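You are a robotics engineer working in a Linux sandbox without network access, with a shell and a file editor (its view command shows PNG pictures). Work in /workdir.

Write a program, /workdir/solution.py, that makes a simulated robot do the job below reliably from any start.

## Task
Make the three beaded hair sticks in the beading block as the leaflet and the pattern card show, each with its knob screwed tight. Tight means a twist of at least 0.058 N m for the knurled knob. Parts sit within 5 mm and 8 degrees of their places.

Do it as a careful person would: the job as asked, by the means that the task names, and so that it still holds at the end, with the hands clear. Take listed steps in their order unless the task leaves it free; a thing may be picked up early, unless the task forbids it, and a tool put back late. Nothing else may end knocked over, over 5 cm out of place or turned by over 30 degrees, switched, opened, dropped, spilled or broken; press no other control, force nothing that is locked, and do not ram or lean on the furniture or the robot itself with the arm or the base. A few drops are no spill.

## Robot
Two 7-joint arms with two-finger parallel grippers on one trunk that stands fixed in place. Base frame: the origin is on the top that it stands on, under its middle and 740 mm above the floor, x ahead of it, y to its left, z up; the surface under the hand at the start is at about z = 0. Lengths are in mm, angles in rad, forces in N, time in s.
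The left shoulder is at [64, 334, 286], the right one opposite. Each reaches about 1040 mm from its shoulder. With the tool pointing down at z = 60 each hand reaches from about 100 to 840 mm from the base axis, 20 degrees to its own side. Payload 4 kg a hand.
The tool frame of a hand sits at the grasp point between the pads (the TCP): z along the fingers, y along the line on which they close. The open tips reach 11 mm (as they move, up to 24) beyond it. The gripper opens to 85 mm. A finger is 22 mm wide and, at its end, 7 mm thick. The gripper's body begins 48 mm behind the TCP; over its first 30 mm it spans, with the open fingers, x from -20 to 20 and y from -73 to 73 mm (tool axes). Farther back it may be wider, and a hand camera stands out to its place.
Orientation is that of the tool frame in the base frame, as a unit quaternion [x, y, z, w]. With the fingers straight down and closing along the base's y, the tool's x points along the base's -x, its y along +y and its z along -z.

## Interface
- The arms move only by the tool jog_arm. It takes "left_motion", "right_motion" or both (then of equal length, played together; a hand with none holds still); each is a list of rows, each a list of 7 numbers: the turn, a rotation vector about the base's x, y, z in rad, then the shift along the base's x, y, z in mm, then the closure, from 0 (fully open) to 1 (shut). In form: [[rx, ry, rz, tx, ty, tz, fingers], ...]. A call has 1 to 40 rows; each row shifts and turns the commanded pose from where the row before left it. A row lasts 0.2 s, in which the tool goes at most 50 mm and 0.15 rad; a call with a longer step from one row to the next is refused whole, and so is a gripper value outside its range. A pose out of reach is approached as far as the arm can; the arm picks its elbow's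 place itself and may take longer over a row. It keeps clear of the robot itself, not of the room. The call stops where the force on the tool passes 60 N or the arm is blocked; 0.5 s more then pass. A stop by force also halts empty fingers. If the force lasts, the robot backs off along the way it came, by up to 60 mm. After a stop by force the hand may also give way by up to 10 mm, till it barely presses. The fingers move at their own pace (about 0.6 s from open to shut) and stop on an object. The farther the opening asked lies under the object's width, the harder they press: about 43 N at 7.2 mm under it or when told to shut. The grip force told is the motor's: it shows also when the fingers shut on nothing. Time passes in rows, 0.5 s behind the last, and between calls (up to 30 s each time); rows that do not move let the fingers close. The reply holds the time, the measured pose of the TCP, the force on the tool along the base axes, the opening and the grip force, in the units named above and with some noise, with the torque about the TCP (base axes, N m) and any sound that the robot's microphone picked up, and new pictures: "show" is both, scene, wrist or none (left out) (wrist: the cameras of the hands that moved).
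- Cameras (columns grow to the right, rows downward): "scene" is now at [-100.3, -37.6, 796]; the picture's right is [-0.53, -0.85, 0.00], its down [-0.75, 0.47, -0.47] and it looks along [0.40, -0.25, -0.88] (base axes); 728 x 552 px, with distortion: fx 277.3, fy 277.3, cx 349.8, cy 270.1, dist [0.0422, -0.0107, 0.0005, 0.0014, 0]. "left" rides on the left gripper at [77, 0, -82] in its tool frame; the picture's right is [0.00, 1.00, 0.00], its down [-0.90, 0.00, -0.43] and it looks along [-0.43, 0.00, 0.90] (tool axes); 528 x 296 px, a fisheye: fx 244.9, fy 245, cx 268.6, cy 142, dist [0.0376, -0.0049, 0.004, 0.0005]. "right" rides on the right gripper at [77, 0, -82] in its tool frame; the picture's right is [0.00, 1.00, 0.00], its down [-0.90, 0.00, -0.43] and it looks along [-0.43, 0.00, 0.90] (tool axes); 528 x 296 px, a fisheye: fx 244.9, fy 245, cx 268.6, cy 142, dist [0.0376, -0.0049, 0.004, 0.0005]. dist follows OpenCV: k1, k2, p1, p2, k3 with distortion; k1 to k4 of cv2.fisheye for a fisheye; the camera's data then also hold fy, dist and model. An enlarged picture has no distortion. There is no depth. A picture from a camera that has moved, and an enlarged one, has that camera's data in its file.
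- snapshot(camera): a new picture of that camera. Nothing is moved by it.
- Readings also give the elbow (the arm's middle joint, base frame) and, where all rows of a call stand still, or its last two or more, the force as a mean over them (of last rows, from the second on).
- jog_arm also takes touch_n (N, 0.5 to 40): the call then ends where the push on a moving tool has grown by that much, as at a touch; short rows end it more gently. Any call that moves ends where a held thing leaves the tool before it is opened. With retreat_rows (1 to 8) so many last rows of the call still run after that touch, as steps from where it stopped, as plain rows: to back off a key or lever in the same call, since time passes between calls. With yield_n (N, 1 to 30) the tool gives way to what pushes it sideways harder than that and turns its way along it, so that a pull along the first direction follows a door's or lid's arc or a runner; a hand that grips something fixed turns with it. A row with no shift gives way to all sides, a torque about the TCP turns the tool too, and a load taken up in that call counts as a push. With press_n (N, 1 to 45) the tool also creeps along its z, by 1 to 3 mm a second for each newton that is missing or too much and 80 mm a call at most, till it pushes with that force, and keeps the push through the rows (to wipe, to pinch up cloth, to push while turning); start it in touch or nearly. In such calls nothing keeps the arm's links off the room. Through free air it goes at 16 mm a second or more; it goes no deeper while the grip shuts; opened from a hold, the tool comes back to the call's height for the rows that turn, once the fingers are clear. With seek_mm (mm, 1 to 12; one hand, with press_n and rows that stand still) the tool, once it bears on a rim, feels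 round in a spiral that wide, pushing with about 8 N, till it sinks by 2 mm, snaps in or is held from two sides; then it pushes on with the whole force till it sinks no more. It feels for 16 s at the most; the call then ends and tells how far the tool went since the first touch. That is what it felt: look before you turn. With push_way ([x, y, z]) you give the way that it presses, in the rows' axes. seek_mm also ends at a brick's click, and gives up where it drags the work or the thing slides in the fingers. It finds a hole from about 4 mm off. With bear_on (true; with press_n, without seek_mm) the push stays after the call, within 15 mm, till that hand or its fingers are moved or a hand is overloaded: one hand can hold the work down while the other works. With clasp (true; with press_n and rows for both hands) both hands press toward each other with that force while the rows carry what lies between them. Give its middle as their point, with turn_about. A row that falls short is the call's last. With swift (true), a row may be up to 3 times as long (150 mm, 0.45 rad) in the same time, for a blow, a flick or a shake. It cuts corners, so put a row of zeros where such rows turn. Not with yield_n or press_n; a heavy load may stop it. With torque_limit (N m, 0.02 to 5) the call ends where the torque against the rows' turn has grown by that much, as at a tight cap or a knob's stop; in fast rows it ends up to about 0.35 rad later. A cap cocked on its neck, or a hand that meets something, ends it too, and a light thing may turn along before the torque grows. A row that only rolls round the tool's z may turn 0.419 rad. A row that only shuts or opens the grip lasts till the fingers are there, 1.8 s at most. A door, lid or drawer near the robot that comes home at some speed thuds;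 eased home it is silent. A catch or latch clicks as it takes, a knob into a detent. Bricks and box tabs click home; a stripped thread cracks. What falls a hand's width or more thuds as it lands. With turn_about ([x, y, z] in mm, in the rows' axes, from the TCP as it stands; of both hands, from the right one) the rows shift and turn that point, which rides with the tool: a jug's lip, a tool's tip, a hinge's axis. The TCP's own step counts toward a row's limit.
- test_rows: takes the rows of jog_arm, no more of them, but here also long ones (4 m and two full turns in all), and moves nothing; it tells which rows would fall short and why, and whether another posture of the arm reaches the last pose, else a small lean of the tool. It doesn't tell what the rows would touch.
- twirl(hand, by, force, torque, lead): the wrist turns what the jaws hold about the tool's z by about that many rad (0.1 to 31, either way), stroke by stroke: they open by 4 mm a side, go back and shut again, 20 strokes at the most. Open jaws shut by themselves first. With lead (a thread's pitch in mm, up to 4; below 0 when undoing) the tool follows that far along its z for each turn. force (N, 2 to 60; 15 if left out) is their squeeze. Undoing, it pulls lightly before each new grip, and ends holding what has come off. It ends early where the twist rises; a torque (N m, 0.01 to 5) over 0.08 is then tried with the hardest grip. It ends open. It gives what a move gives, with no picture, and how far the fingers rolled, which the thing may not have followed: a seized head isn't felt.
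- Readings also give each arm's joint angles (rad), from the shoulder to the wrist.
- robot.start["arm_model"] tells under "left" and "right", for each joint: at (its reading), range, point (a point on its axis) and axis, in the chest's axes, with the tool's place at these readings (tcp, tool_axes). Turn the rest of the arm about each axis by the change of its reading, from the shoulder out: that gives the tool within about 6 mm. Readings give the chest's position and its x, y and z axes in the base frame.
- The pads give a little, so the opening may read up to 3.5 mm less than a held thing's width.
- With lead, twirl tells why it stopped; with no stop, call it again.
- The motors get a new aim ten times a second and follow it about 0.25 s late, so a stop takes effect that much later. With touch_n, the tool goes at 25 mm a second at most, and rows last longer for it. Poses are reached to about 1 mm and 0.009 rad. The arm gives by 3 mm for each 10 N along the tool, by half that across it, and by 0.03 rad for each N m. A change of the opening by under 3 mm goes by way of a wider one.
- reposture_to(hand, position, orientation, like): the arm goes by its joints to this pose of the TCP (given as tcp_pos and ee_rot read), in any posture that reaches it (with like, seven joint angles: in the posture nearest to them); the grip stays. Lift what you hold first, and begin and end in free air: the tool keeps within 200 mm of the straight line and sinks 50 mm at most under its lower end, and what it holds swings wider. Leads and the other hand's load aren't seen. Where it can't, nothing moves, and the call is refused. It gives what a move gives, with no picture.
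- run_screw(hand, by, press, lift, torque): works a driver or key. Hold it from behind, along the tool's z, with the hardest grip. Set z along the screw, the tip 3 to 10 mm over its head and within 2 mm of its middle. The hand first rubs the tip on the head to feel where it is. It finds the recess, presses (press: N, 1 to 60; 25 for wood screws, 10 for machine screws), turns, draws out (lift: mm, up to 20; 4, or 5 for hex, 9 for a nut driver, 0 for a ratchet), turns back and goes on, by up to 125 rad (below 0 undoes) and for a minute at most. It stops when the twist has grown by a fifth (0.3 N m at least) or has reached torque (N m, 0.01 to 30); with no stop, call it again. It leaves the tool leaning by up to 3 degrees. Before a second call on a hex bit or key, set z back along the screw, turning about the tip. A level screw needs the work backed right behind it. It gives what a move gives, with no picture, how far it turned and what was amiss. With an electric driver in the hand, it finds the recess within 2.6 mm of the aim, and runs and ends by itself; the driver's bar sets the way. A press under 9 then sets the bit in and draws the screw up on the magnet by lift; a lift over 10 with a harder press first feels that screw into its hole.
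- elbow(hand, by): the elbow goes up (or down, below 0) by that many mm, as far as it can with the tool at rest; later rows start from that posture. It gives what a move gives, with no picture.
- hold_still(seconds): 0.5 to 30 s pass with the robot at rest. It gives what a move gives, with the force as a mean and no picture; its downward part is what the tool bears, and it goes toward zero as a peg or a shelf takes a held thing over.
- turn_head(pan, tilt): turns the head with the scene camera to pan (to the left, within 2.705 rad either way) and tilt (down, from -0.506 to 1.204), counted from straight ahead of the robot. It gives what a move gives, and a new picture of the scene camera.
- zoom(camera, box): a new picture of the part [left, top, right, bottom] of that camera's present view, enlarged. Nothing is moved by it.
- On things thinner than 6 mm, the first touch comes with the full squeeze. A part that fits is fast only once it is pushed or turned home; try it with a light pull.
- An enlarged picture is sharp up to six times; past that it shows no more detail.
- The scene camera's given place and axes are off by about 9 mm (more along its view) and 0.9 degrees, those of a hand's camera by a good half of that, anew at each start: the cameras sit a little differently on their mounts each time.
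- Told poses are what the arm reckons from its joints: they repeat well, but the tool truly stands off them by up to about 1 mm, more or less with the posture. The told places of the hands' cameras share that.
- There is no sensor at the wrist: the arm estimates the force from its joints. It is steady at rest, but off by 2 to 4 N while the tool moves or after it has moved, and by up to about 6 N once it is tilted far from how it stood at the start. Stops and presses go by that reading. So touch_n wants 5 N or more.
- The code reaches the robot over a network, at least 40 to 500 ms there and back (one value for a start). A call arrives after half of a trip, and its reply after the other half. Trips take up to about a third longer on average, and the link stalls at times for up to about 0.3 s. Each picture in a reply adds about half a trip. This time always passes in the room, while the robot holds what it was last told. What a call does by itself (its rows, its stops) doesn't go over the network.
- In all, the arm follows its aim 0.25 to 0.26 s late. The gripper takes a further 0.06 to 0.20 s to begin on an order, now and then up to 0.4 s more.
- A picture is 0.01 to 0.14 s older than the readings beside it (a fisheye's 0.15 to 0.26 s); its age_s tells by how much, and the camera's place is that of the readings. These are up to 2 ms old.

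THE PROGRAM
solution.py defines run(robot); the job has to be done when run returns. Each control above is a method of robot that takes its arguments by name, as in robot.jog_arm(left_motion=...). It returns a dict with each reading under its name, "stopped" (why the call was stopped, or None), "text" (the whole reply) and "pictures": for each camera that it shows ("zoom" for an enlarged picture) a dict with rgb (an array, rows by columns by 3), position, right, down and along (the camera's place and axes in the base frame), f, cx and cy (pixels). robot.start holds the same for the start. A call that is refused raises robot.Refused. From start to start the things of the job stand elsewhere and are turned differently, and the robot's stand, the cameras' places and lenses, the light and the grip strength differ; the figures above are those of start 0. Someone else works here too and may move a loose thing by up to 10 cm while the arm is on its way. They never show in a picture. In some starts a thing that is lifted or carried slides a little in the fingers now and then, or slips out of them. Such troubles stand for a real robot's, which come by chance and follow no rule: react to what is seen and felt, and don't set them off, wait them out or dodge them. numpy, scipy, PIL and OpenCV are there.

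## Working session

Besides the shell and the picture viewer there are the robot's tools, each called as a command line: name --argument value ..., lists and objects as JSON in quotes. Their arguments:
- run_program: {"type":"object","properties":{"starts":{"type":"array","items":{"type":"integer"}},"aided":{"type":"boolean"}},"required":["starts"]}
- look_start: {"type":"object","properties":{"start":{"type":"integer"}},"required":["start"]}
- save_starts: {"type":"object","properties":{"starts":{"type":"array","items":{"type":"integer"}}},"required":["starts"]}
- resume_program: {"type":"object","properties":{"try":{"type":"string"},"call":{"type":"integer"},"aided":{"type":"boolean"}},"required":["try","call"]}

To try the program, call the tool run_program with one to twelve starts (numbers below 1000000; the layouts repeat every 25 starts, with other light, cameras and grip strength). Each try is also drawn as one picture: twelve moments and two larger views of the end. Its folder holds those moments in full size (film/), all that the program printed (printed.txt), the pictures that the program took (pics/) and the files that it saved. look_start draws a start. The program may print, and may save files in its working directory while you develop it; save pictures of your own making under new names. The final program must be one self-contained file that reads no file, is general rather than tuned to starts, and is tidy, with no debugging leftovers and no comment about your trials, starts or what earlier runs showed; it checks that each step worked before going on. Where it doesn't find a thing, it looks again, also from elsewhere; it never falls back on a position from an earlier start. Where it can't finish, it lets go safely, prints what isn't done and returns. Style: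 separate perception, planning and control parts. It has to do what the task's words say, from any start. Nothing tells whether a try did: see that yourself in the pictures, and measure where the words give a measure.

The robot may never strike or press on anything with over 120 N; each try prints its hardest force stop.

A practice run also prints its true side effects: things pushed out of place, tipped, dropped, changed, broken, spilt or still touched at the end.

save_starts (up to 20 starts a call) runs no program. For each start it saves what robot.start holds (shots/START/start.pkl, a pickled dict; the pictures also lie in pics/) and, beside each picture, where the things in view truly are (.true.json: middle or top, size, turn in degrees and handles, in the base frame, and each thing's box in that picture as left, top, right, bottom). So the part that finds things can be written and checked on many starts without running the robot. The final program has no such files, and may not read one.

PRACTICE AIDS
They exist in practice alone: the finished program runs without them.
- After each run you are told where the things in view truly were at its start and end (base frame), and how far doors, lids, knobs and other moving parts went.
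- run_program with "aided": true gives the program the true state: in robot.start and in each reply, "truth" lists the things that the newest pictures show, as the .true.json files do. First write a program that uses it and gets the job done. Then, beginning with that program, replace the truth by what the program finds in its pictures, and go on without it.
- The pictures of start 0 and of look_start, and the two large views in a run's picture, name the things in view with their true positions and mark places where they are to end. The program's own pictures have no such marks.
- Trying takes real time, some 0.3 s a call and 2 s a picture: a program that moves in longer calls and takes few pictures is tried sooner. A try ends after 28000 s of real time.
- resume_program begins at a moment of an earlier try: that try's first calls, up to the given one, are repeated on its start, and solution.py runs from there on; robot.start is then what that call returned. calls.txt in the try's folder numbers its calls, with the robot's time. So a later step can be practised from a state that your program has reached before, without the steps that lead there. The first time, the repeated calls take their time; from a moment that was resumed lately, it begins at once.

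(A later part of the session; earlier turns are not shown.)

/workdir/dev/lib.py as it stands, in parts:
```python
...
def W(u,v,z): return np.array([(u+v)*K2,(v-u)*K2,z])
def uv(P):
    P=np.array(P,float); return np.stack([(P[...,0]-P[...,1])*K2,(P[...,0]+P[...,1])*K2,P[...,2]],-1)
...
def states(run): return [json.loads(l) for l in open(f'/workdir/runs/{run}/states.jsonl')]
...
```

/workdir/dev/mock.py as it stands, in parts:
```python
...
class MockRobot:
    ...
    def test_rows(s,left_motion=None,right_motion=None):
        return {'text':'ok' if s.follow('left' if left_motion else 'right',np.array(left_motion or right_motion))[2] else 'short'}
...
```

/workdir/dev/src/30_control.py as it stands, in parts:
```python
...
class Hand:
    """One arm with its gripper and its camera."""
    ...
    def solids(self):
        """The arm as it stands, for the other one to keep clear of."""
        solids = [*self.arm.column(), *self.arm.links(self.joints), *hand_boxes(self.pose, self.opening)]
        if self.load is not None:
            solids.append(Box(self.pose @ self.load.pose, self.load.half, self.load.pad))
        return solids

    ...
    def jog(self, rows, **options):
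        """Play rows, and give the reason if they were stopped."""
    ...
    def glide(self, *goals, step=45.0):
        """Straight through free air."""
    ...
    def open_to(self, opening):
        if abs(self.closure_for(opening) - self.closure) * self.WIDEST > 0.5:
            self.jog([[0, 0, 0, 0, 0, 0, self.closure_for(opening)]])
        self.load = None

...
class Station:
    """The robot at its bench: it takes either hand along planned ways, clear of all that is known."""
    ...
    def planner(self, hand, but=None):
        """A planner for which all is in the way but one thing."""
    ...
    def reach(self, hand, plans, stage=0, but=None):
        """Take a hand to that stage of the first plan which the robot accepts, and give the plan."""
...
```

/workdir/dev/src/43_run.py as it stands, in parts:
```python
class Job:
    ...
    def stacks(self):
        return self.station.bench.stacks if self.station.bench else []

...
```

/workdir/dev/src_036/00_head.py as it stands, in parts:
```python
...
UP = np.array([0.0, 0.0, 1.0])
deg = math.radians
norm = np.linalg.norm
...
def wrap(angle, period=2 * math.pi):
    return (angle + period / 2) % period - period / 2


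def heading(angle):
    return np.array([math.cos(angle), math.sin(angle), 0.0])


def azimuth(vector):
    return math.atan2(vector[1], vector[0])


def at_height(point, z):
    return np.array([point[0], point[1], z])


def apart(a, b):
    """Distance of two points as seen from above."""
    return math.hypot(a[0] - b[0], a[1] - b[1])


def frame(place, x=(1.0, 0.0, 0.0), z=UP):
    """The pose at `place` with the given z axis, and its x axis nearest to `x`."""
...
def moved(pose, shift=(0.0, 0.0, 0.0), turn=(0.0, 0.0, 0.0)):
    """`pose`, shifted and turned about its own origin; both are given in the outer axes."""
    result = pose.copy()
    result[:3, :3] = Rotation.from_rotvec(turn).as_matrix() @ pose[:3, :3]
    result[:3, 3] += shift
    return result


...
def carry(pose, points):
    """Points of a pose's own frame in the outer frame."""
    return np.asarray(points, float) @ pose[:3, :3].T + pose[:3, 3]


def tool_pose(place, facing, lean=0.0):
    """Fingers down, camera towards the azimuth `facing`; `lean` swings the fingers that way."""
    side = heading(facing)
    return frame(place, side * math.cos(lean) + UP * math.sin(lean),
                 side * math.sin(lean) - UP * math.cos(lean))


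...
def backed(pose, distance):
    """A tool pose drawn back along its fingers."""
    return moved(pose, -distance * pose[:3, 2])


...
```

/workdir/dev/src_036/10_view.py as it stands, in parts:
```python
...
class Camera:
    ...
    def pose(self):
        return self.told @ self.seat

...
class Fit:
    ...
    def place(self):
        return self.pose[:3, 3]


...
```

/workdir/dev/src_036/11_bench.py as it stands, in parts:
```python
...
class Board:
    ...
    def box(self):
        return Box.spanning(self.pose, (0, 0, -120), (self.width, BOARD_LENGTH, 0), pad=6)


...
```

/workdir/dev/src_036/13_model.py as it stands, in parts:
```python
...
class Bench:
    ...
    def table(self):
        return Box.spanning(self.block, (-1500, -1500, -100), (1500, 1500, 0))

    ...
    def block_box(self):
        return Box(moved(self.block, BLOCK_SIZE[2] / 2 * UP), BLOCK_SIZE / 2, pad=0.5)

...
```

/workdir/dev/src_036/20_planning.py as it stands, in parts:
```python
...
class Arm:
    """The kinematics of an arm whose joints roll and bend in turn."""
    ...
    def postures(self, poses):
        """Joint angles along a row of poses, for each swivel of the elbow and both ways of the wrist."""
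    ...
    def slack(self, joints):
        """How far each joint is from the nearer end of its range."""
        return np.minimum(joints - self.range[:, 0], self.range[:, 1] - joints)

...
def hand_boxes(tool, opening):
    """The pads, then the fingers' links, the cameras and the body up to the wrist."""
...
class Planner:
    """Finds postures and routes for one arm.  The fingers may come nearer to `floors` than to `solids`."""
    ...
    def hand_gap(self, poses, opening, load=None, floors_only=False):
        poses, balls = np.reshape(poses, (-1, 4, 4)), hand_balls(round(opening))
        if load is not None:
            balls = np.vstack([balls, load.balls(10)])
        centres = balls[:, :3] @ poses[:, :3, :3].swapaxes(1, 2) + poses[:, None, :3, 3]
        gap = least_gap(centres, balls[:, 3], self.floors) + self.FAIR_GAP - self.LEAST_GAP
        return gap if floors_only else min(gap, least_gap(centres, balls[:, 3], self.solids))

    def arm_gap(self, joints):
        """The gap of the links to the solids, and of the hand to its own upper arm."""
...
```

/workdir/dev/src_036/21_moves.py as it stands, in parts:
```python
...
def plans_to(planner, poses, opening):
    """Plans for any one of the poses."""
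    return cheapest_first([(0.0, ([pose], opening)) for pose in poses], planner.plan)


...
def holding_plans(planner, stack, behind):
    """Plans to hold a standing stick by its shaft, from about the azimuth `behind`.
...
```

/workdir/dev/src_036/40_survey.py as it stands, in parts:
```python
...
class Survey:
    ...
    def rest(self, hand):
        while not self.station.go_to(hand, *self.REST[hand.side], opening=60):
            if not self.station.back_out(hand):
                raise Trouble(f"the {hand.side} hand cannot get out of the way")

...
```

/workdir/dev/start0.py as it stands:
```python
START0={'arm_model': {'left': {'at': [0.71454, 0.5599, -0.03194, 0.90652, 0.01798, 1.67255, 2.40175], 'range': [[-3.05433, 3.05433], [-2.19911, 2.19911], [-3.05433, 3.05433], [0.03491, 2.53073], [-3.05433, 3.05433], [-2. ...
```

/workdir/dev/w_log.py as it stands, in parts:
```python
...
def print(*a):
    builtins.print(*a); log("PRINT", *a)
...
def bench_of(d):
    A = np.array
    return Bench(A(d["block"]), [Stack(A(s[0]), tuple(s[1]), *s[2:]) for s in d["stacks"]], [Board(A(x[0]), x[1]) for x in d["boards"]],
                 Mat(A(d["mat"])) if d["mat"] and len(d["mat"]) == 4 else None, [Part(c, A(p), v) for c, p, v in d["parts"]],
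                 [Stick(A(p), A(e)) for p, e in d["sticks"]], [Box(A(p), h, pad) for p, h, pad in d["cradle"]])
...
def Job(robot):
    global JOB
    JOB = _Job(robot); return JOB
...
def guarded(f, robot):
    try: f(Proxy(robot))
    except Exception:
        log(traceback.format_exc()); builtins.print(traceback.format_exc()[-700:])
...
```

```bash
cd /workdir; cat > dev/t_roll.py <<'EOF'
exec(open('/workdir/dev/lib.py').read())
hole=W(430,-40,50); row=azimuth(W(1,0,0))
print('gap between the hands, by the angle of the turner camera from the holder azimuth')
for opening in (36,19):
 for lean in (-52,-48,-45,-42,-39,-36,-33):
  for h,back in ((30,8),):
    facing=row+deg(120)
    grip=backed(tool_pose(hole+h*UP,facing,deg(lean)),back)
    pl=Planner(None,None,hand_boxes(grip,7.4),[])
    print(opening,lean,h,back,[round(pl.hand_gap(tool_pose(at_height(hole,194),facing+deg(a)),opening)) for a in range(0,181,15)])
arm=Arm(START0,'right')
for u in (355,430,505):
    p=tool_pose(W(u,-40,194),row+deg(0)); J=arm.postures(p[None])[:,0]
    print(u,[ (round(float(Arm.SWIVELS[k//2,0]),1), round(math.degrees(-j[6]))) for k,j in enumerate(J) if arm.slack(j).min()>0 and j[5]>0])
EOF
python dev/t_roll.py; cat dev/w_log.py | head -70
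```

```text
gap between the hands, by the angle of the turner camera from the holder azimuth
36 -52 30 8 [35, 34, 32, 27, 25, 24, 26, 24, 25, 27, 32, 38, 40]
36 -48 30 8 [22, 21, 26, 21, 18, 17, 18, 17, 18, 21, 26, 32, 37]
36 -45 30 8 [12, 11, 21, 16, 12, 10, 11, 10, 12, 16, 21, 27, 32]
36 -42 30 8 [2, 1, 13, 10, 6, 3, 4, 3, 6, 10, 16, 23, 28]
36 -39 30 8 [-8, -9, 5, 5, 0, -4, -3, -4, 0, 5, 12, 18, 23]
36 -36 30 8 [-19, -19, -3, 0, -7, -11, -10, -11, -7, 0, 7, 13, 18]
36 -33 30 8 [-29, -29, -9, -6, -13, -18, -17, -18, -13, -6, 2, 8, 13]
19 -52 30 8 [35, 34, 35, 32, 31, 30, 31, 30, 31, 32, 35, 38, 40]
19 -48 30 8 [22, 21, 28, 25, 23, 21, 22, 21, 23, 25, 28, 32, 35]
19 -45 30 8 [12, 11, 22, 20, 17, 15, 16, 15, 17, 20, 23, 27, 31]
19 -42 30 8 [2, 1, 13, 14, 10, 9, 10, 9, 10, 14, 19, 23, 26]
19 -39 30 8 [-8, -9, 5, 9, 4, 2, 3, 2, 4, 9, 13, 18, 21]
19 -36 30 8 [-19, -19, -3, 3, -3, -5, -3, -5, -3, 3, 8, 13, 16]
19 -33 30 8 [-29, -29, -9, -3, -9, -12, -10, -12, -9, -3, 3, 8, 11]
355 [(-1.2, 136), (-1.0, 126), (-0.8, 115), (-0.6, 104), (-0.4, 91), (-0.2, 77), (-0.0, 62), (0.2, 48), (0.4, 34), (0.6, 21), (0.8, 9), (1.0, -1), (1.2, -11)]
430 [(-1.2, 116), (-1.0, 107), (-0.8, 97), (-0.6, 86), (-0.4, 73), (-0.2, 59), (-0.0, 44), (0.2, 30), (0.4, 16), (0.6, 3), (0.8, -8), (1.0, -18), (1.2, -27)]
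505 [(-1.2, 101), (-1.0, 93), (-0.8, 84), (-0.6, 73), (-0.4, 61), (-0.2, 48), (-0.0, 33), (0.2, 19), (0.4, 5), (0.6, -7), (0.8, -17), (1.0, -26), (1.2, -34)]


# ---------------- DEV WRAPPER ----------------
import pickle, traceback, sys, builtins, time
np.set_printoptions(precision=1, suppress=True, linewidth=200)
_LOG = []
def log(*a):
    with open("log.txt", "a") as f:
        builtins.print(*a, file=f)
def print(*a):
    builtins.print(*a); log("PRINT", *a)
def _uv(P):
    P = np.array(P, float); return np.round([(P[0] - P[1]) * .5 ** .5, (P[0] + P[1]) * .5 ** .5, P[2]], 1)
class Proxy:
    def __init__(self, robot):
        self._r, self.start, self.Refused, self.n, self.cpu, self.truth, self.t = robot, robot.start, robot.Refused, 0, time.process_time(), None, 0
    def __getattr__(self, name):
        f = getattr(self._r, name)
        def call(**k):
            think = time.process_time() - self.cpu
            fr = sys._getframe(1); chain = []
            while fr and len(chain) < 9:
                if fr.f_code.co_name not in ("call", "<genexpr>", "<listcomp>", "<module>", "jog", "_picture", "enlarge", "_enter", "swing", "can_go", "guarded", "_run_code", "_run_module_as_main"): chain.append(fr.f_code.co_name)
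                fr = fr.f_back
            chain = "<".join(chain[:chain.index("persist")] if "persist" in chain else chain)
            side = k.get("hand") or k.get("camera") or ("left" if "left_motion" in k else "right")
            brief = {a: (len(b) if a.endswith("motion") else b) for a, b in k.items() if a not in ("position", "orientation", "like", "hand", "camera")}
            try:
                r = f(**k)
            except self.Refused as e:
                log("   REFUSED", name, side, chain, _uv(k["position"]) if "position" in k else "", np.round(k.get("like", []), 2).tolist(), e); self.cpu = time.process_time(); raise
            self.n += 1; self.t = r.get("t", self.t)
            if r.get("truth"): self.truth = r["truth"]
            s = f"{self.n:4d} t={self.t:6.1f} cpu={think:4.1f} {name[:5]} {side[0]} {list(brief.values())}"
            if f"{side}_tcp_pos" in r and name != "test_rows":
                s += f" {_uv(r[side + '_tcp_pos'])} o={r[side + '_opening']} g={r[side + '_grasp_force']:.0f} F={np.array(r[side + '_ft_force'])}"
                if name == "reposture_to": s += f" q={np.round(r[side + '_joint angles'], 2).tolist()} dq={np.abs(np.array(r[side + '_joint angles']) - k['like']).max():.2f}"
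            if name == "test_rows" and "short" in r["text"]: s += " " + r["text"][:200]
            if r.get("stopped"): s += " STOP " + r["stopped"][:60]
            for line in r["text"].split("\n"):
                if "sound" in line.lower() or "rolled" in line: s += " | " + line[:100]
            log(s, chain); self.cpu = time.process_time()
            return r
        return call
def state_of(job):
    st = job.station; b = st.bench
    def part(p): return (p.colour, p.place.tolist(), p.votes)
    return dict(block=b.block.tolist(), stacks=[(s.hole.tolist(), s.wanted, bool(s.standing), s.beads, bool(s.capped), bool(s.tight)) for s in b.stacks],
                boards=[(x.pose.tolist(), int(x.width)) for x in b.boards],
                mat=b.mat and b.mat.pose.tolist(),
                parts=[part(p) for p in b.parts], sticks=[(s.pose.tolist(), s.seen_from.tolist()) for s in b.sticks],
                cradle=[(c.pose.tolist(), c.half.tolist(), c.pad) for c in b.cradle],
                seats=[st.left.seat.tolist(), st.right.seat.tolist()], joints=[st.left.joints.tolist(), st.right.joints.tolist()],
                openings=[st.left.opening, st.right.opening], call=st.robot.n)
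def bench_of(d):
    A = np.array
    return Bench(A(d["block"]), [Stack(A(s[0]), tuple(s[1]), *s[2:]) for s in d["stacks"]], [Board(A(x[0]), x[1]) for x in d["boards"]],
                 Mat(A(d["mat"])) if d["mat"] and len(d["mat"]) == 4 else None, [Part(c, A(p), v) for c, p, v in d["parts"]],
                 [Stick(A(p), A(e)) for p, e in d["sticks"]], [Box(A(p), h, pad) for p, h, pad in d["cradle"]])
def save_state(job):
    import json
    if job.station.bench is not None:
        with open("states.jsonl", "a") as f: f.write(json.dumps(state_of(job)) + "\n")
def traced(name, show):
    f = globals()[name]
    def g(*a, **k):
        r = f(*a, **k)
        try: log("      *", name, show(r, *a, **k))
        except Exception as e: log("      *", name, "??", e)
        return r
```

```bash
cd /workdir; cat > dev/t_roll2.py <<'EOF'
exec(open('/workdir/dev/lib.py').read())
b=bench_of(states('037_start64')[-2]); row=azimuth(b.block[:3,0]); arm=Arm(START0,'left')
boards=[x.box() for x in b.boards]
for k in (1,2):
  stack=b.stacks[k]; others=[s for o in b.stacks if o is not stack for s in o.solids()]
  print('stack',k,' cell = board / neighbour / arm gap')
  for h,back in ((30,8),(24,8),(24,13),(36,13)):
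   for lean in (-45,-42,-39,-36):
    out=[]
    for az in (60,67.5,75,90,105,112.5,120,125,130):
        grip=backed(tool_pose(stack.hole+h*UP,row+deg(az),deg(lean)),back); way=[backed(grip,20),grip]
        g=lambda S: Planner(arm,None,S,[b.table()]).hand_gap(way,18)
        rows=arm.postures(np.array(way)); sl=arm.slack(rows).min(1)
        ag=max([Planner(arm,None,boards,[]).arm_gap(r) for r,s_ in zip(rows,sl) if s_.min()>0.025 and s_[3]>.2],default=-99)
        out.append(f'{g(boards):4.0f}/{g(others):3.0f}/{ag:3.0f}')
    pl=Planner(None,None,hand_boxes(grip,7.4),[])
    T=[pl.hand_gap(tool_pose(at_height(stack.hole,194),row+deg(az+a)),22) for a in range(0,181,15)]
    print(h,back,lean,'|'.join(out),' blk %.0f turner all %.0f no-cam %.0f'%(Planner(arm,None,[b.block_box()],[b.table()]).hand_gap(grip,7.4),min(T),min(T[2:])))
EOF
python dev/t_roll2.py
```

```text
stack 1  cell = board / neighbour / arm gap
30 8 -45   -1/-10/-99| -14/ -2/  5| -21/  6/ -2| -20/ 20/-10| -20/  6/ -2| -16/ -2/  6|  -9/-10/ 19|  -3/-17/ 28|   5/-15/ 40  blk 10 turner all 11 no-cam 14
30 8 -42    3/-13/-99| -10/ -3/ 17| -14/  4/ 11| -14/ 19/  6| -11/  4/ 14|  -7/ -3/ 22|  -0/-13/ 34|   6/-17/ 40|  13/-16/ 40  blk 10 turner all 1 no-cam 8
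30 8 -39    8/-14/-99|  -3/ -6/ 24|  -8/  3/ 26|  -8/ 17/ 22|  -5/  3/ 30|   1/ -6/ 37|   8/-14/ 40|  14/-15/ 40|  20/-16/ 40  blk 10 turner all -9 no-cam 1
30 8 -36   13/-14/-99|   5/ -8/ 30|  -2/  0/ 40|  -2/ 15/ 38|   2/  0/ 40|   7/ -8/ 40|  14/-14/ 40|  19/-17/ 40|  24/-16/ 40  blk 10 turner all -19 no-cam -6
24 8 -45   -2/-10/-99| -15/ -2/  1| -24/  6/ -7| -22/ 20/-15| -23/  6/ -7| -19/ -2/  3| -12/-10/ 15|  -6/-17/ 25|   2/-15/ 37  blk 4 turner all 15 no-cam 18
24 8 -42    0/-13/-99| -12/ -3/ 14| -15/  4/  7| -17/ 19/  1| -14/  4/  9| -10/ -3/ 18|  -3/-13/ 30|   3/-17/ 40|  10/-16/ 40  blk 4 turner all 5 no-cam 12
24 8 -39    5/-14/-99|  -6/ -6/ 23| -11/  3/ 22| -11/ 17/ 17|  -8/  3/ 26|  -2/ -6/ 34|   5/-14/ 40|  11/-15/ 40|  17/-15/ 40  blk 4 turner all -6 no-cam 5
24 8 -36   10/-14/-99|   3/ -8/ 29|  -5/  0/ 37|  -5/ 15/ 34|  -1/  0/ 40|   4/ -8/ 40|  11/-14/ 40|  16/-17/ 40|  21/-16/ 40  blk 4 turner all -16 no-cam -2
24 13 -45   -0/ -8/-99| -15/  0/  1| -26/  8/ -5| -23/ 22/-14| -24/  8/ -7| -20/  0/  2| -13/ -8/ 15|  -6/-14/ 24|   1/-16/ 36  blk 8 turner all 15 no-cam 18
24 13 -42    1/-10/-99| -12/ -2/ 15| -16/  7/  8| -18/ 21/  2| -15/  7/ 10| -11/ -2/ 18|  -4/-10/ 30|   2/-17/ 40|  10/-15/ 40  blk 8 turner all 5 no-cam 12
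24 13 -39    5/-13/-99|  -7/ -4/ 22| -12/  4/ 23| -12/ 19/ 18|  -8/  4/ 26|  -3/ -4/ 34|   5/-13/ 40|  11/-17/ 40|  17/-15/ 40  blk 8 turner all -6 no-cam 5
24 13 -36   10/-15/-99|   3/ -6/ 29|  -5/  2/ 38|  -6/ 17/ 35|  -2/  2/ 40|   3/ -6/ 40|  11/-15/ 40|  16/-16/ 40|  22/-15/ 40  blk 8 turner all -16 no-cam -2
36 13 -45    2/ -8/-99| -12/  0/ 10| -20/  8/  4| -18/ 19/ -3| -18/  8/  3| -14/  0/ 11|  -7/ -8/ 22|  -0/-14/ 32|   7/-16/ 40  blk 20 turner all 7 no-cam 10
36 13 -42    5/-10/-99|  -8/ -2/ 18| -12/  7/ 17| -12/ 19/ 12|  -9/  7/ 19|  -5/ -2/ 26|   2/-10/ 37|   8/-17/ 40|  16/-15/ 40  blk 20 turner all -3 no-cam 4
36 13 -39   10/-13/-99|  -1/ -4/ 25|  -6/  4/ 32|  -6/ 18/ 28|  -2/  4/ 35|   3/ -4/ 40|  11/-13/ 40|  17/-17/ 40|  23/-15/ 40  blk 20 turner all -13 no-cam -3
36 13 -36   16/-15/-99|   8/ -6/ 32|   1/  2/ 40|   0/ 17/ 40|   4/  2/ 40|   9/ -6/ 40|  17/-15/ 40|  22/-16/ 40|  28/-15/ 40  blk 20 turner all -23 no-cam -9
stack 2  cell = board / neighbour / arm gap
30 8 -45   40/ 35/-99|  40/ 31/-99|  33/ 26/-99| -10/ 20/ -1| -13/  6/ -7| -12/ -2/  1| -15/-10/ 13|  -8/-17/ 23|  -1/-15/ 34  blk 10 turner all 11 no-cam 14
30 8 -42   40/ 34/-99|  40/ 30/-99|  33/ 25/-99|  -9/ 19/ 13|  -9/  4/  9|  -7/ -3/ 17|  -6/-13/ 28|  -0/-17/ 37|   7/-16/ 40  blk 10 turner all 1 no-cam 8
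30 8 -39   40/ 33/-99|  40/ 28/-99|  33/ 24/-99|  -1/ 17/ 27|  -3/  3/ 25|  -3/ -6/ 32|   2/-14/ 40|   8/-15/ 40|  15/-16/ 40  blk 10 turner all -9 no-cam 1
30 8 -36   40/ 32/-99|  40/ 27/-99|  35/ 24/-99|   9/ 15/ 28|   3/  0/ 40|   2/ -8/ 40|   8/-14/ 40|  13/-17/ 40|  18/-16/ 40  blk 10 turner all -19 no-cam -6
24 8 -45   40/ 37/-99|  40/ 32/-99|  32/ 28/-99| -10/ 20/ -7| -15/  6/-11| -14/ -2/ -3| -18/-10/ 10| -11/-17/ 19|  -4/-15/ 31  blk 4 turner all 15 no-cam 18
24 8 -42   40/ 36/-99|  40/ 31/-99|  33/ 27/-99|  -9/ 19/  8|  -9/  4/  5| -10/ -3/ 13|  -9/-13/ 25|  -3/-17/ 34|   4/-16/ 40  blk 4 turner all 5 no-cam 12
24 8 -39   40/ 35/-99|  40/ 30/-99|  33/ 26/-99|  -4/ 17/ 23|  -6/  3/ 21|  -5/ -6/ 28|  -1/-14/ 39|   5/-15/ 40|  12/-15/ 40  blk 4 turner all -6 no-cam 5
24 8 -36   40/ 33/-99|  40/ 29/-99|  34/ 26/-99|   6/ 15/ 27|   0/  0/ 37|  -0/ -8/ 40|   5/-14/ 40|  10/-17/ 40|  15/-16/ 40  blk 4 turner all -16 no-cam -2
24 13 -45   40/ 39/-99|  40/ 34/-99|  33/ 29/-99| -10/ 22/ -4| -16/  8/-11| -15/  0/ -3| -18/ -8/ 10| -12/-14/ 19|  -4/-16/ 31  blk 8 turner all 15 no-cam 18
24 13 -42   40/ 38/-99|  40/ 33/-99|  33/ 28/-99| -10/ 21/ 10| -10/  7/  5| -11/ -2/ 13| -10/-10/ 24|  -4/-17/ 34|   4/-15/ 40  blk 8 turner all 5 no-cam 12
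24 13 -39   40/ 36/-99|  40/ 31/-99|  33/ 27/-99|  -4/ 19/ 24|  -7/  4/ 22|  -7/ -4/ 29|  -1/-13/ 39|   5/-17/ 40|  12/-15/ 40  blk 8 turner all -6 no-cam 5
24 13 -36   40/ 35/-99|  40/ 30/-99|  34/ 26/-99|   6/ 17/ 28|  -0/  2/ 38|  -1/ -6/ 40|   5/-15/ 40|  10/-16/ 40|  16/-15/ 40  blk 8 turner all -16 no-cam -2
36 13 -45   40/ 37/-99|  40/ 32/-99|  34/ 27/-99| -10/ 19/  7| -11/  8/ -1| -13/  0/  6| -12/ -8/ 17|  -6/-14/ 26|   2/-16/ 38  blk 20 turner all 7 no-cam 10
36 13 -42   40/ 36/-99|  40/ 31/-99|  34/ 26/-99|  -8/ 19/ 20|  -7/  7/ 15|  -7/ -2/ 22|  -4/-10/ 32|   2/-17/ 40|  10/-15/ 40  blk 20 turner all -3 no-cam 4
36 13 -39   40/ 35/-99|  40/ 30/-99|  35/ 25/-99|   2/ 18/ 30|  -1/  4/ 31|  -2/ -4/ 38|   5/-13/ 40|  11/-17/ 40|  18/-15/ 40  blk 20 turner all -13 no-cam -3
36 13 -36   40/ 33/-99|  40/ 28/-99|  36/ 24/-99|  12/ 17/ 31|   5/  2/ 40|   4/ -6/ 40|  11/-15/ 40|  16/-15/ 40|  22/-15/ 40  blk 20 turner all -23 no-cam -9
```

```bash
cd /workdir; cat > dev/benches.py <<'EOF'
def all_benches():
    seen={}
    for d in sorted(glob.glob('/workdir/runs/*/states.jsonl')):
        r=d.split('/')[-2]; s=int(r.split('start')[1]) if 'start' in r else None
        try: S=states(r)
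        except Exception: continue
        if S and s is not None and len(S[0]['boards'])==2: seen[s%25]=bench_of(S[0])
    return dict(sorted(seen.items()))
class H:
    def __init__(s,side,q,o):
        s.arm=Arm(START0,side); s.joints=np.array(q); s.pose=s.arm.place(s.joints)[2][0]; s.opening=o; s.load=None; s.side=side
    solids=Hand.solids
def station_for(b):
    st=Station.__new__(Station); st.bench=b
    st.left=H('left',[0.87, -0.16, -0.01, 1.61, -0.0, 1.7, -0.09],60); st.right=H('right',[-1.33, 0.16, -0.04, 2.07, -0.47, 1.22, -0.83],13.6)
    return st
EOF
cat > dev/t_hold3.py <<'EOF'
exec(open('/workdir/dev/lib.py').read()); exec(open('/workdir/dev/benches.py').read())
for k,b in all_benches().items():
    for s in b.stacks: s.standing=True; s.beads=4
    b.sticks=[]; b.parts=[]; st=station_for(b); out=[]
    for stack in b.stacks:
        behind = azimuth(b.block[:3, 1]) + deg(15); pl=st.planner(st.left,stack)
        plans=list(holding_plans(pl,stack,behind))
        p=plans[0] if plans else None
        out.append(f'{len(plans):3d} '+(f'az{math.degrees(wrap(azimuth(p.way[2][:3,0])-azimuth(b.block[:3,0]))):4.0f} l{math.degrees(math.atan2(p.way[2][2,0],-p.way[2][2,2])):4.0f} g{pl.hand_gap(p.way[1:],28):3.0f}' if p else '-'*17))
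    L=max(b.boards,key=lambda x:x.width)
    print(f'{k:2d}',uv(carry(L.pose,(420,0,0)))[:2].round(),' | '.join(out))
EOF
python dev/t_hold3.py
```

```text
 0 [444. 116.]  32 az 105 l -48 g 11 |  10 az  97 l -45 g 11 |   6 az  97 l -48 g 11
 1 [471.  88.]  29 az 105 l -45 g 11 |   7 az  98 l -45 g 11 |   4 az  90 l -45 g 11
 2 [489.  84.]  25 az 105 l -45 g  9 |   5 az  98 l -45 g  9 |   3 az  98 l -45 g 10
 3 [488.  90.]  29 az 105 l -45 g 11 |   6 az  98 l -45 g 11 |   4 az  98 l -45 g 11
 4 [479. 125.]  30 az 105 l -45 g 10 |  10 az  97 l -45 g 10 |   6 az  97 l -48 g 11
 5 [452. 114.]  35 az 105 l -48 g 11 |  11 az  97 l -48 g 11 |   6 az  97 l -45 g 11
 6 [393.  98.]  26 az 105 l -45 g 10 |  12 az  90 l -48 g 11 |   9 az  98 l -48 g 11
 7 [479. 124.]  37 az 105 l -48 g 11 |  13 az  98 l -48 g 11 |   7 az  98 l -48 g 11
 8 [500. 139.]  37 az 105 l -48 g 11 |  15 az  98 l -48 g 11 |   9 az  98 l -48 g 11
 9 [393.  57.]  12 az 150 l -48 g 10 |   4 az  83 l -45 g  7 |   5 az  97 l -45 g 10
10 [444. 136.]  37 az 105 l -48 g 11 |  15 az  97 l -48 g 11 |   9 az  97 l -48 g 11
11 [501. 183.]  37 az 105 l -48 g 11 |  15 az  97 l -48 g 11 |   8 az  97 l -48 g 11
12 [415.  69.]  21 az 113 l -45 g  7 |   2 az  75 l -45 g  5 |   3 az  90 l -45 g 11
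13 [444.  71.]  27 az 105 l -45 g 10 |   1 az 105 l -45 g  2 |   1 az 105 l -45 g  3
14 [453.  46.]  13 az 135 l -48 g 11 |   0 ----------------- |   0 -----------------
15 [465.  77.]  27 az 105 l -45 g 11 |   5 az 105 l -45 g  5 |   3 az 105 l -45 g  3
16 [421.  70.]  13 az 128 l -45 g  8 |   2 az  75 l -45 g  5 |   3 az  90 l -45 g 11
17 [471. 110.]  36 az 105 l -48 g 11 |  11 az  98 l -48 g 11 |   6 az  97 l -45 g 11
18 [434.  86.]  27 az 105 l -45 g 11 |   7 az  98 l -45 g 11 |   5 az  98 l -45 g 11
19 [504. 120.]  24 az  83 l -45 g 11 |  11 az  98 l -45 g 11 |   6 az  98 l -45 g 11
```

```bash
cd /workdir; grep -n -B6 -A3 "^twirl" runs/020_start0/printed.txt | cut -c1-230 | head -60; grep -n "twirl" runs/020_start0/solution.py runs/017_start0/solution.py | tail -12 | cut -c1-260; cat dev/mkres.py; cat dev/mk.sh; sed -n 70,140p dev/w_log.py
```

```text
11-turn [ 329.3 -385.5  194.6] [-0.8  3.   1. ] 0.15 13.6 4.4 [ 1.058 -1.962] 299.9 None []
12-back [ 328.6 -385.4  196.1] [ 0.7  0.5 -1.1] 0.13 18.7 0.1 [-1.14   1.962] 305.1 None []
13-    16 [('hair', [328.0, -385.0, 89.0], -14.0, [5.0, 173.0]), ('disc', [329.0, -385.0, 162.0], 137.0, [157.0, 166.0]), ('knur', [329.0, -385.0, 174.0], -99.0, [166.0, 181.0])]
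14-turn [ 329.1 -385.3  194.9] [0.  0.7 0.8] 0.21 13.6 5.3 [ 1.079 -1.993] 310.4 None []
15-back [ 328.7 -385.8  195.7] [ 1.6 -1.1  0.7] 0.1 18.7 0.0 [-1.182  1.923] 315.6 None []
16-    16 [('hair', [328.0, -385.0, 89.0], -14.0, [5.0, 173.0]), ('disc', [329.0, -385.0, 161.0], 137.0, [157.0, 166.0]), ('knur', [329.0, -385.0, 173.0], 29.0, [166.0, 181.0])]
17:twirl 0.060 [ 328.8 -386.   195.5] [-1.1  2.   0.1] 0.09 21.1 0.1 [-1.136  1.751] 327.5 the twist at the wrist rose to the torque asked for ['fingers rolled: 0.052', 'strokes: 2']
18-    16 [('hair', [328.0, -385.0, 89.0], -14.0, [5.0, 173.0]), ('disc', [329.0, -385.0, 161.0], 137.0, [157.0, 166.0]), ('knur', [328.0, -385.0, 173.0], 16.0, [166.0, 181.0])]
19:twirl 0.075 [ 328.8 -385.9  195.4] [1.  0.2 0.8] 0.2 21.1 0.1 [-1.1    1.625] 339.3 the twist at the wrist rose to the torque asked for ['fingers rolled: 0.035', 'strokes: 2']
20-    16 [('hair', [328.0, -385.0, 89.0], -13.0, [5.0, 173.0]), ('disc', [329.0, -385.0, 161.0], 137.0, [157.0, 166.0]), ('knur', [328.0, -385.0, 173.0], 6.0, [166.0, 181.0])]
21:twirl 0.075 [ 328.7 -386.   195.3] [1.5 1.  1.6] 0.23 21.1 0.1 [-1.086  1.597] 350.9 the twist at the wrist rose to the torque asked for ['fingers rolled: 0.017', 'strokes: 2']
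22-    16 [('hair', [328.0, -385.0, 89.0], -13.0, [5.0, 173.0]), ('disc', [329.0, -385.0, 161.0], 137.0, [157.0, 166.0]), ('knur', [328.0, -385.0, 173.0], 2.0, [166.0, 181.0])]
23:twirl 0.100 [ 328.6 -386.   195.2] [-0.9  1.6  1.6] -0.17 21.1 0.1 [-1.051  1.459] 362.7 the twist at the wrist rose to the torque asked for ['fingers rolled: 0.035', 'strokes: 2']
24-    16 [('hair', [328.0, -385.0, 89.0], -13.0, [5.0, 173.0]), ('disc', [329.0, -385.0, 161.0], 137.0, [157.0, 166.0])]
25:twirl 0.140 [ 328.5 -386.   195.1] [ 0.3  0.7 -0.3] -0.13 21.1 0.1 [-1.009  1.283] 375.2 the twist at the wrist rose to the torque asked for ['fingers rolled: 0.035', 'strokes: 2']
26-    16 [('hair', [328.0, -385.0, 89.0], -12.0, [5.0, 173.0]), ('disc', [329.0, -385.0, 161.0], 138.0, [157.0, 166.0]), ('knur', [329.0, -385.0, 173.0], -20.0, [166.0, 181.0])]
27:twirl 0.200 [ 328.4 -383.6  195.3] [ 0.1 -0.4 -0.6] 0.3 20.9 0.0 [-0.407 -0.581] 384.9 None ['fingers rolled: 2.007', 'strokes: 2']
28-    16 [('hair', [329.0, -385.0, 89.0], -104.0, [5.0, 173.0]), ('disc', [329.0, -384.0, 161.0], 44.0, [157.0, 166.0]), ('knur', [329.0, -384.0, 173.0], -118.0, [166.0, 181.0])]
29:twirl 0.300 [ 328.3 -384.1  195. ] [-0.9  0.1 -0.7] 0.14 20.0 0.0 [-0.098 -2.534] 394.5 None ['fingers rolled: 2.007', 'strokes: 2']
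30-    16 [('hair', [328.0, -385.0, 89.0], 152.0, [5.0, 173.0]), ('disc', [328.0, -384.0, 161.0], -61.0, [157.0, 166.0]), ('knur', [329.0, -385.0, 173.0], 136.0, [166.0, 181.0])]
runs/020_start0/solution.py:92:        r = R.take(robot.twirl(hand='right', by=2, force=25, torque=tq, lead=0.7)); rep('twirl %.3f' % tq, r)
runs/017_start0/solution.py:89:    r = R.take(robot.twirl(hand='right', by=4, force=25, torque=0.075, lead=0.7)); rep('twirl', r)
import json,sys
run,index,code=sys.argv[1],int(sys.argv[2]),sys.argv[3]
d=[json.loads(l) for l in open(f'/workdir/runs/{run}/states.jsonl')][index]
print('state at call',d['call'],file=sys.stderr)
print('\nSTATE='+repr(d)); print(open('/workdir/dev/start0.py').read())
print('''
def exp(robot):
    start=dict(START0); start.update({k:v for k,v in robot.start.items() if k!="pictures"})
    start["pictures"]={s:robot.snapshot(camera=s)["pictures"][s] for s in("left","right")}
    robot.start=start
    job=Job(robot); st=job.station; st.bench=b=bench_of(STATE); L,R=st.left,st.right
    L.seat[:],R.seat[:]=np.array(STATE["seats"]); L.closure=L.closure_for(L.opening); R.closure=R.closure_for(R.opening)
    try:
'''+''.join('        '+l+'\n' for l in code.split('\n'))+'''    except Trouble as e: print("giving up",e)
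    job.clear_away(); job.report()
def run(robot): guarded(exp, robot)
''')
#!/bin/bash
cd /workdir; cat "$@" > solution.py
python - <<'P'
import builtins,symtable
src=open('solution.py').read(); g={}; exec(compile(src,'s','exec'),g)
def walk(t):
    for s in t.get_symbols():
        if s.is_global() and s.is_referenced() and s.get_name() not in g and not hasattr(builtins,s.get_name()) and s.get_name()!='JOB' and t.get_name()!='top': print('undefined',s.get_name(),t.get_name())
    for c in t.get_children(): walk(c)
walk(symtable.symtable(src,'s','exec'))
P
        return r
    globals()[name] = g
def _true(P, name=""):
    T = [t for t in (JOB.station.robot.truth or []) if name in t["name"]]
    if not T: return ""
    t = min(T, key=lambda t: norm(np.array(t["centre"]) - P))
    return f"TRUE {t['name']} {_uv(t['centre'])} tilt {t.get('tilt')} yaw {t.get('yaw')}"
def _fit(f): return f"q={f.quality:.2f} at={_uv(f.place)} axis={np.round(f.pose[:3, 2], 2).tolist()}"
def _held(f): return f"q={f.quality:.2f} at={f.place} axis={np.round(f.pose[:3, 2], 3).tolist()}"
traced("measure_part", lambda r, p, *a: (p.colour, _uv(p.place), r and (r[0], _fit(r[1])), _true(p.place)))
traced("measure_held", lambda r, s, e, *a: (e[:3, 3], _held(r), _uv(carry(a[0], r.place)), _true(carry(a[0], r.place))))
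traced("measure_held_stick", lambda r, e, *a: (e[:3, 3], np.round(e[:3, 2], 3).tolist(), _held(r), _uv(carry(a[0] @ r.pose, (0, 0, -22))), _true(carry(a[0], r.place), "stick")))
traced("measure_tip", lambda r, v, h, b: None if r is None else (_uv(r), _uv(r - h), _true(h, "stick")))
traced("measure_stick", lambda r, s, *a: (_uv(s.pose[:3, 3]), None if r is None else (_uv(r[:3, 3]), np.round(r[:3, 2], 3).tolist()), _true(s.pose[:3, 3], "stick")))
traced("is_shown", lambda r, f, c, v: (r, c, round(float(sweep(f.shape, f.pose, v, 1).quality), 2), colour_at(v, f.place, 6), _uv(f.place), _true(f.place)))
traced("calibrate", lambda r, v, h, d: (len(v), None if r is None else [_uv(x).tolist() for x in carry(r, HOLES)], v and v[0].seat[:3, 3]))
_persist = persist
def persist(station, step, tries):
    log("==== STEP", getattr(step, "func", step).__name__, [_uv(a.hole) for a in getattr(step, "args", [])], "t", station.robot.t)
    r = _persist(station, step, tries)
    save_state(JOB)
    STEPS.append(1)
    if len(STEPS) == STOP_AFTER: raise Trouble("dev stop")
    return r
STEPS, STOP_AFTER = [], 0
_Job = Job
def Job(robot):
    global JOB
    JOB = _Job(robot); return JOB
_run = run
def guarded(f, robot):
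    try: f(Proxy(robot))
    except Exception:
        log(traceback.format_exc()); builtins.print(traceback.format_exc()[-700:])
def run(robot): guarded(_run, robot)
traced("measure_gap", lambda r, h, k, *a: (round(r, 1), _uv(k), _true(k)))
```

```bash
cd /workdir; python - <<'EOF' > dev/w_x.py
import json
d=[json.loads(l) for l in open('/workdir/runs/030_start0/states.jsonl')][0]
print('\nSTATE='+repr(d))
print('''
def exp(robot):
    job=Job(robot); st=job.station; st.bench=b=bench_of(STATE); L,R=st.left,st.right
    row=azimuth(b.block[:3,0]); hole=carry(b.block,(-20,-20,190))
    for h in (L,R): h.glide(moved(h.aim,40*UP))
    job.survey.rest(L)
    top=lambda az: tool_pose(hole+144*UP,row+deg(az))
    first=True
    for lean in (45,42,39,36,33):
        grip=backed(tool_pose(hole+30*UP,row+deg(100),deg(-lean)),8)
        if first:
            job.survey.rest(R)
            st.reach(L,plans_to(st.planner(L),[grip],7.4))
            st.reach(R,plans_to(st.planner(R),[moved(top(-80),(0,0,0))@frame((80,0,0))],22)); first=False
        else: L.glide(grip,step=10)
        for opening in (22,36):
            R.open_to(opening)
            try: R.glide(top(-80),step=10)
            except Trouble as e: print(lean,opening,'enter',e); continue
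            pl=Planner(None,None,hand_boxes(L.pose,7.4),[])
            q0=R.joints[6]
            rows=[[0,0,0.2,0,0,0,R.closure]]*int((2.46-q0)/0.2)
            print('lean',lean,'opening',opening,'q7',round(q0,2),'test:',robot.test_rows(right_motion=rows)['text'][:300].replace('\\n',' / '))
            out=[]
            for k in range(0,len(rows),3):
                s=R.jog([[0,0,0.1,0,0,0,R.closure]]*6,touch_n=5)
                az=math.degrees(wrap(azimuth(R.pose[:3,0])-row-deg(100)))
                out.append(f"{az:.0f}:g{pl.hand_gap(R.pose,opening):.0f} F{norm(R.force):.1f} off{apart(R.pose[:3,3],hole):.1f}"+(f" STOP {s[:90]}" if s else ""))
                if s: break
            print('   ',' | '.join(out))
            R.glide(R.aim@frame((0,0,0)),moved(R.aim,-60*heading(row+deg(100))),step=10)
            turn=q0-R.joints[6]; n=math.ceil(abs(turn)/0.4)
            R.jog([[0,0,turn/n,0,0,0,R.closure]]*n)
def run(robot): guarded(exp, robot)
''')
EOF
dev/mk.sh dev/src/*.py dev/w_log.py dev/w_x.py
```

```text
(no output)
```

run_program --starts '[0]'

```text
start 0: the program ran to its end; ended at 80 s after 44 calls; force stops 0; side effects: none; picture: runs/038_start0/film.png
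truly, at the start (base frame, mm): hair stick middle [29.0, -210.0, 20.0], turned 45.0 degrees; cube bead middle [311.0, -245.0, 7.0], turned -130.0 degrees; disc bead middle [169.0, -393.0, 5.0], turned -77.0 degrees; barrel bead middle [288.0, -425.0, 7.0], turned -44.0 degrees; hexagon bead middle [364.0, -455.0, 8.0], turned -155.0 degrees; hair stick middle [63.0, -176.0, 20.0], turned 45.0 degrees; barrel bead middle [195.0, -552.0, 7.0], turned 27.0 degrees; hexagon bead middle [535.0, -750.0, 6.0], turned -71.0 degrees; cube bead middle [501.0, -459.0, 7.0], turned -56.0 degrees; disc bead middle [129.0, -284.0, 5.0], turned 165.0 degrees; hair stick middle [97.0, -142.0, 20.0], turned 45.0 degrees; disc bead middle [402.0, -446.0, 13.0], turned 44.0 degrees; cube bead middle [547.0, -474.0, 7.0], turned 110.0 degrees; hexagon bead middle [198.0, -482.0, 6.0], turned 57.0 degrees; barrel bead middle [630.0, -677.0, 7.0], turned -158.0 degrees; knurled knob middle [170.0, -514.0, 8.0], turned -144.0 degrees
truly, at the end (base frame, mm): hair stick middle [29.0, -210.0, 20.0], turned 45.0 degrees; cube bead middle [311.0, -245.0, 7.0], turned -130.0 degrees; disc bead middle [169.0, -393.0, 5.0], turned -77.0 degrees; barrel bead middle [288.0, -425.0, 7.0], turned -44.0 degrees; hexagon bead middle [364.0, -455.0, 8.0], turned -155.0 degrees; hair stick middle [63.0, -176.0, 20.0], turned 45.0 degrees; barrel bead middle [195.0, -552.0, 7.0], turned 27.0 degrees; hexagon bead middle [535.0, -750.0, 6.0], turned -71.0 degrees; cube bead middle [501.0, -459.0, 7.0], turned -56.0 degrees; disc bead middle [129.0, -284.0, 5.0], turned 165.0 degrees; hair stick middle [97.0, -142.0, 20.0], turned 45.0 degrees; disc bead middle [402.0, -446.0, 13.0], turned 44.0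 degrees; cube bead middle [547.0, -474.0, 7.0], turned 110.0 degrees; hexagon bead middle [198.0, -482.0, 6.0], turned 57.0 degrees; barrel bead middle [630.0, -677.0, 7.0], turned -158.0 degrees; knurled knob middle [170.0, -514.0, 8.0], turned -144.0 degrees
lean 45 opening 22 q7 -1.82 test: every row is in reach
    -146:g21 F0.9 off0.3 | -111:g14 F2.0 off0.4 | -77:g14 F1.6 off0.3 | -42:g19 F2.6 off0.5 | -8:g10 F0.4 off0.3 | 26:g18 F1.9 off0.7 | 61:g15 F2.1 off0.4
lean 45 opening 36 q7 -1.16 test: every row is in reach
    -146:g19 F2.1 off0.4 | -127:g14 F1.8 off1.7 STOP stopped in row 5 (right hand): the force on the tool changed by as much as was asked (hand
lean 42 opening 22 q7 -1.18 test: every row is in reach
    -145:g17 F1.1 off0.2 | -128:g13 F1.0 off1.6 STOP stopped in row 5 (right hand): the force on the tool changed by as much as was asked (hand
lean 42 opening 36 q7 -1.21 test: every row is in reach
    -145:g15 F1.5 off0.5 | -131:g10 F1.4 off2.0 STOP stopped in row 4 (right hand): the force on the tool changed by as much as was asked (hand
Traceback (most recent call last):
  File "solution.py", line 2773, in guarded
    try: f(Proxy(robot))
         ~^^^^^^^^^^^^^^
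  File "solution.py", line 2794, in exp
    else: L.glide(grip,step=10)
          ~~~~~~~^^^^^^^^^^^^^^
  File "solution.py", line 1734, in glide
    raise Blocked(f"the {self.side} hand fell short")
<run_path>.Blocked: the left hand fell short
```

```bash
cd /workdir; cut -c1-220 runs/038_start0/log.txt | tail -48
```

```text
  15 t=  35.2 cpu= 0.0 jog_a r [6, 5] [410.3 -60.3 334.1] o=22.0 g=0 F=[ 1.4 -0.8  0.1] exp<run
  16 t=  37.0 cpu= 0.0 jog_a r [6, 5] [410.2 -60.5 333.7] o=22.0 g=0 F=[1.7 1.9 0.3] exp<run
  17 t=  38.8 cpu= 0.0 jog_a r [6, 5] [410.3 -60.3 333.7] o=22.0 g=0 F=[ 0.  -0.4 -0.2] exp<run
  18 t=  40.6 cpu= 0.0 jog_a r [6, 5] [410.1 -60.  333.8] o=22.0 g=0 F=[ 0.4  1.8 -0.6] exp<run
  19 t=  42.4 cpu= 0.0 jog_a r [6, 5] [410.4 -60.  333.7] o=22.0 g=0 F=[-2.  -0.6  0. ] exp<run
PRINT     -146:g21 F0.9 off0.3 | -111:g14 F2.0 off0.4 | -77:g14 F1.6 off0.3 | -42:g19 F2.6 off0.5 | -8:g10 F0.4 off0.3 | 26:g18 F1.9 off0.7 | 61:g15 F2.1 off0.4
  20 t=  44.6 cpu= 0.0 jog_a r [8] [ 420.4 -119.1  333.3] o=22.0 g=0 F=[ 0.4  0.2 -1.3] glide<exp<run
  21 t=  48.5 cpu= 0.0 jog_a r [10] [ 421.1 -119.   333.4] o=22.0 g=0 F=[ 0.  -0.5 -0.5] exp<run
  22 t=  49.5 cpu= 0.0 jog_a r [1] [ 420.9 -119.6  333.6] o=36.1 g=0 F=[ 0.  -0.2  0.4] open_to<exp<run
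  23 t=  51.5 cpu= 0.0 jog_a r [7] [411.  -60.6 333.4] o=36.1 g=0 F=[-2.3 -0.9  0.7] glide<exp<run
  24 t=  51.5 cpu= 0.0 test_ r [18] exp<run
PRINT lean 45 opening 36 q7 -1.16 test: every row is in reach
  25 t=  53.3 cpu= 0.0 jog_a r [6, 5] [410.5 -60.7 333.9] o=36.1 g=0 F=[0.7 1.  1.7] exp<run
  26 t=  55.0 cpu= 0.0 jog_a r [6, 5] [411.8 -61.5 333.5] o=36.1 g=0 F=[ 1.2 -1.  -0.8] STOP stopped in row 5 (right hand): the force on the tool changed exp<run
PRINT     -146:g19 F2.1 off0.4 | -127:g14 F1.8 off1.7 STOP stopped in row 5 (right hand): the force on the tool changed by as much as was asked (hand
  27 t=  57.1 cpu= 0.0 jog_a r [8] [ 421.9 -120.6  333.8] o=36.1 g=0 F=[-0.4  1.2 -1.1] glide<exp<run
  28 t=  58.3 cpu= 0.0 jog_a r [2] [ 421.6 -120.   333.1] o=36.1 g=0 F=[-0.6 -0.6 -1. ] exp<run
  29 t=  59.1 cpu= 0.0 jog_a l [1] [408.1 -55.  226.4] o=7.3 g=0 F=[-2.4  3.5  0. ] glide<exp<run
  30 t=  60.3 cpu= 0.0 jog_a r [1] [ 421.7 -119.9  333.1] o=22.0 g=0 F=[-0.9  0.2 -0.7] open_to<exp<run
  31 t=  62.2 cpu= 0.0 jog_a r [7] [410.5 -59.8 334.8] o=22.0 g=0 F=[-1.3 -0.3  1.4] glide<exp<run
  32 t=  62.2 cpu= 0.0 test_ r [18] exp<run
PRINT lean 42 opening 22 q7 -1.18 test: every row is in reach
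  33 t=  64.1 cpu= 0.0 jog_a r [6, 5] [410.8 -60.2 334. ] o=22.0 g=0 F=[-0.2  0.3  1. ] exp<run
  34 t=  65.7 cpu= 0.0 jog_a r [6, 5] [412.2 -60.5 334.4] o=22.0 g=0 F=[-0.6  0.3 -0.8] STOP stopped in row 5 (right hand): the force on the tool changed exp<run
PRINT     -145:g17 F1.1 off0.2 | -128:g13 F1.0 off1.6 STOP stopped in row 5 (right hand): the force on the tool changed by as much as was asked (hand
  35 t=  67.9 cpu= 0.0 jog_a r [8] [ 422.1 -119.2  334.1] o=22.0 g=0 F=[0.2 0.7 1.2] glide<exp<run
  36 t=  69.1 cpu= 0.0 jog_a r [2] [ 422.3 -119.1  334.6] o=22.0 g=0 F=[ 1.2 -0.2  0.7] exp<run
  37 t=  70.2 cpu= 0.0 jog_a r [1] [ 422.2 -119.3  334.6] o=36.1 g=0 F=[ 1.4 -0.5  1. ] open_to<exp<run
  38 t=  72.2 cpu= 0.0 jog_a r [7] [410.6 -59.8 333.7] o=36.1 g=0 F=[-1.6 -0.3  0.7] glide<exp<run
  39 t=  72.2 cpu= 0.0 test_ r [18] exp<run
PRINT lean 42 opening 36 q7 -1.21 test: every row is in reach
  40 t=  74.1 cpu= 0.0 jog_a r [6, 5] [410.8 -59.8 334. ] o=36.3 g=0 F=[ 1.3  0.4 -0.6] exp<run
  41 t=  75.6 cpu= 0.0 jog_a r [6, 5] [412.7 -60.5 333.9] o=36.1 g=0 F=[0.4 0.4 1.3] STOP stopped in row 4 (right hand): the force on the tool changed exp<run
PRINT     -145:g15 F1.5 off0.5 | -131:g10 F1.4 off2.0 STOP stopped in row 4 (right hand): the force on the tool changed by as much as was asked (hand
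  42 t=  77.8 cpu= 0.0 jog_a r [8] [ 422.6 -119.4  334. ] o=36.1 g=0 F=[-0.8 -0.2  1.1] glide<exp<run
  43 t=  79.0 cpu= 0.0 jog_a r [2] [ 423.1 -119.   334.2] o=36.3 g=0 F=[-0.9 -0.9 -1.2] exp<run
  44 t=  79.8 cpu= 0.0 jog_a l [1] [404.4 -55.9 226.4] o=7.3 g=0 F=[-2.3  3.3  0. ] glide<exp<run
Traceback (most recent call last):
  File "solution.py", line 2773, in guarded
    try: f(Proxy(robot))
         ~^^^^^^^^^^^^^^
  File "solution.py", line 2794, in exp
    else: L.glide(grip,step=10)
          ~~~~~~~^^^^^^^^^^^^^^
  File "solution.py", line 1734, in glide
    raise Blocked(f"the {self.side} hand fell short")
<run_path>.Blocked: the left hand fell short
```

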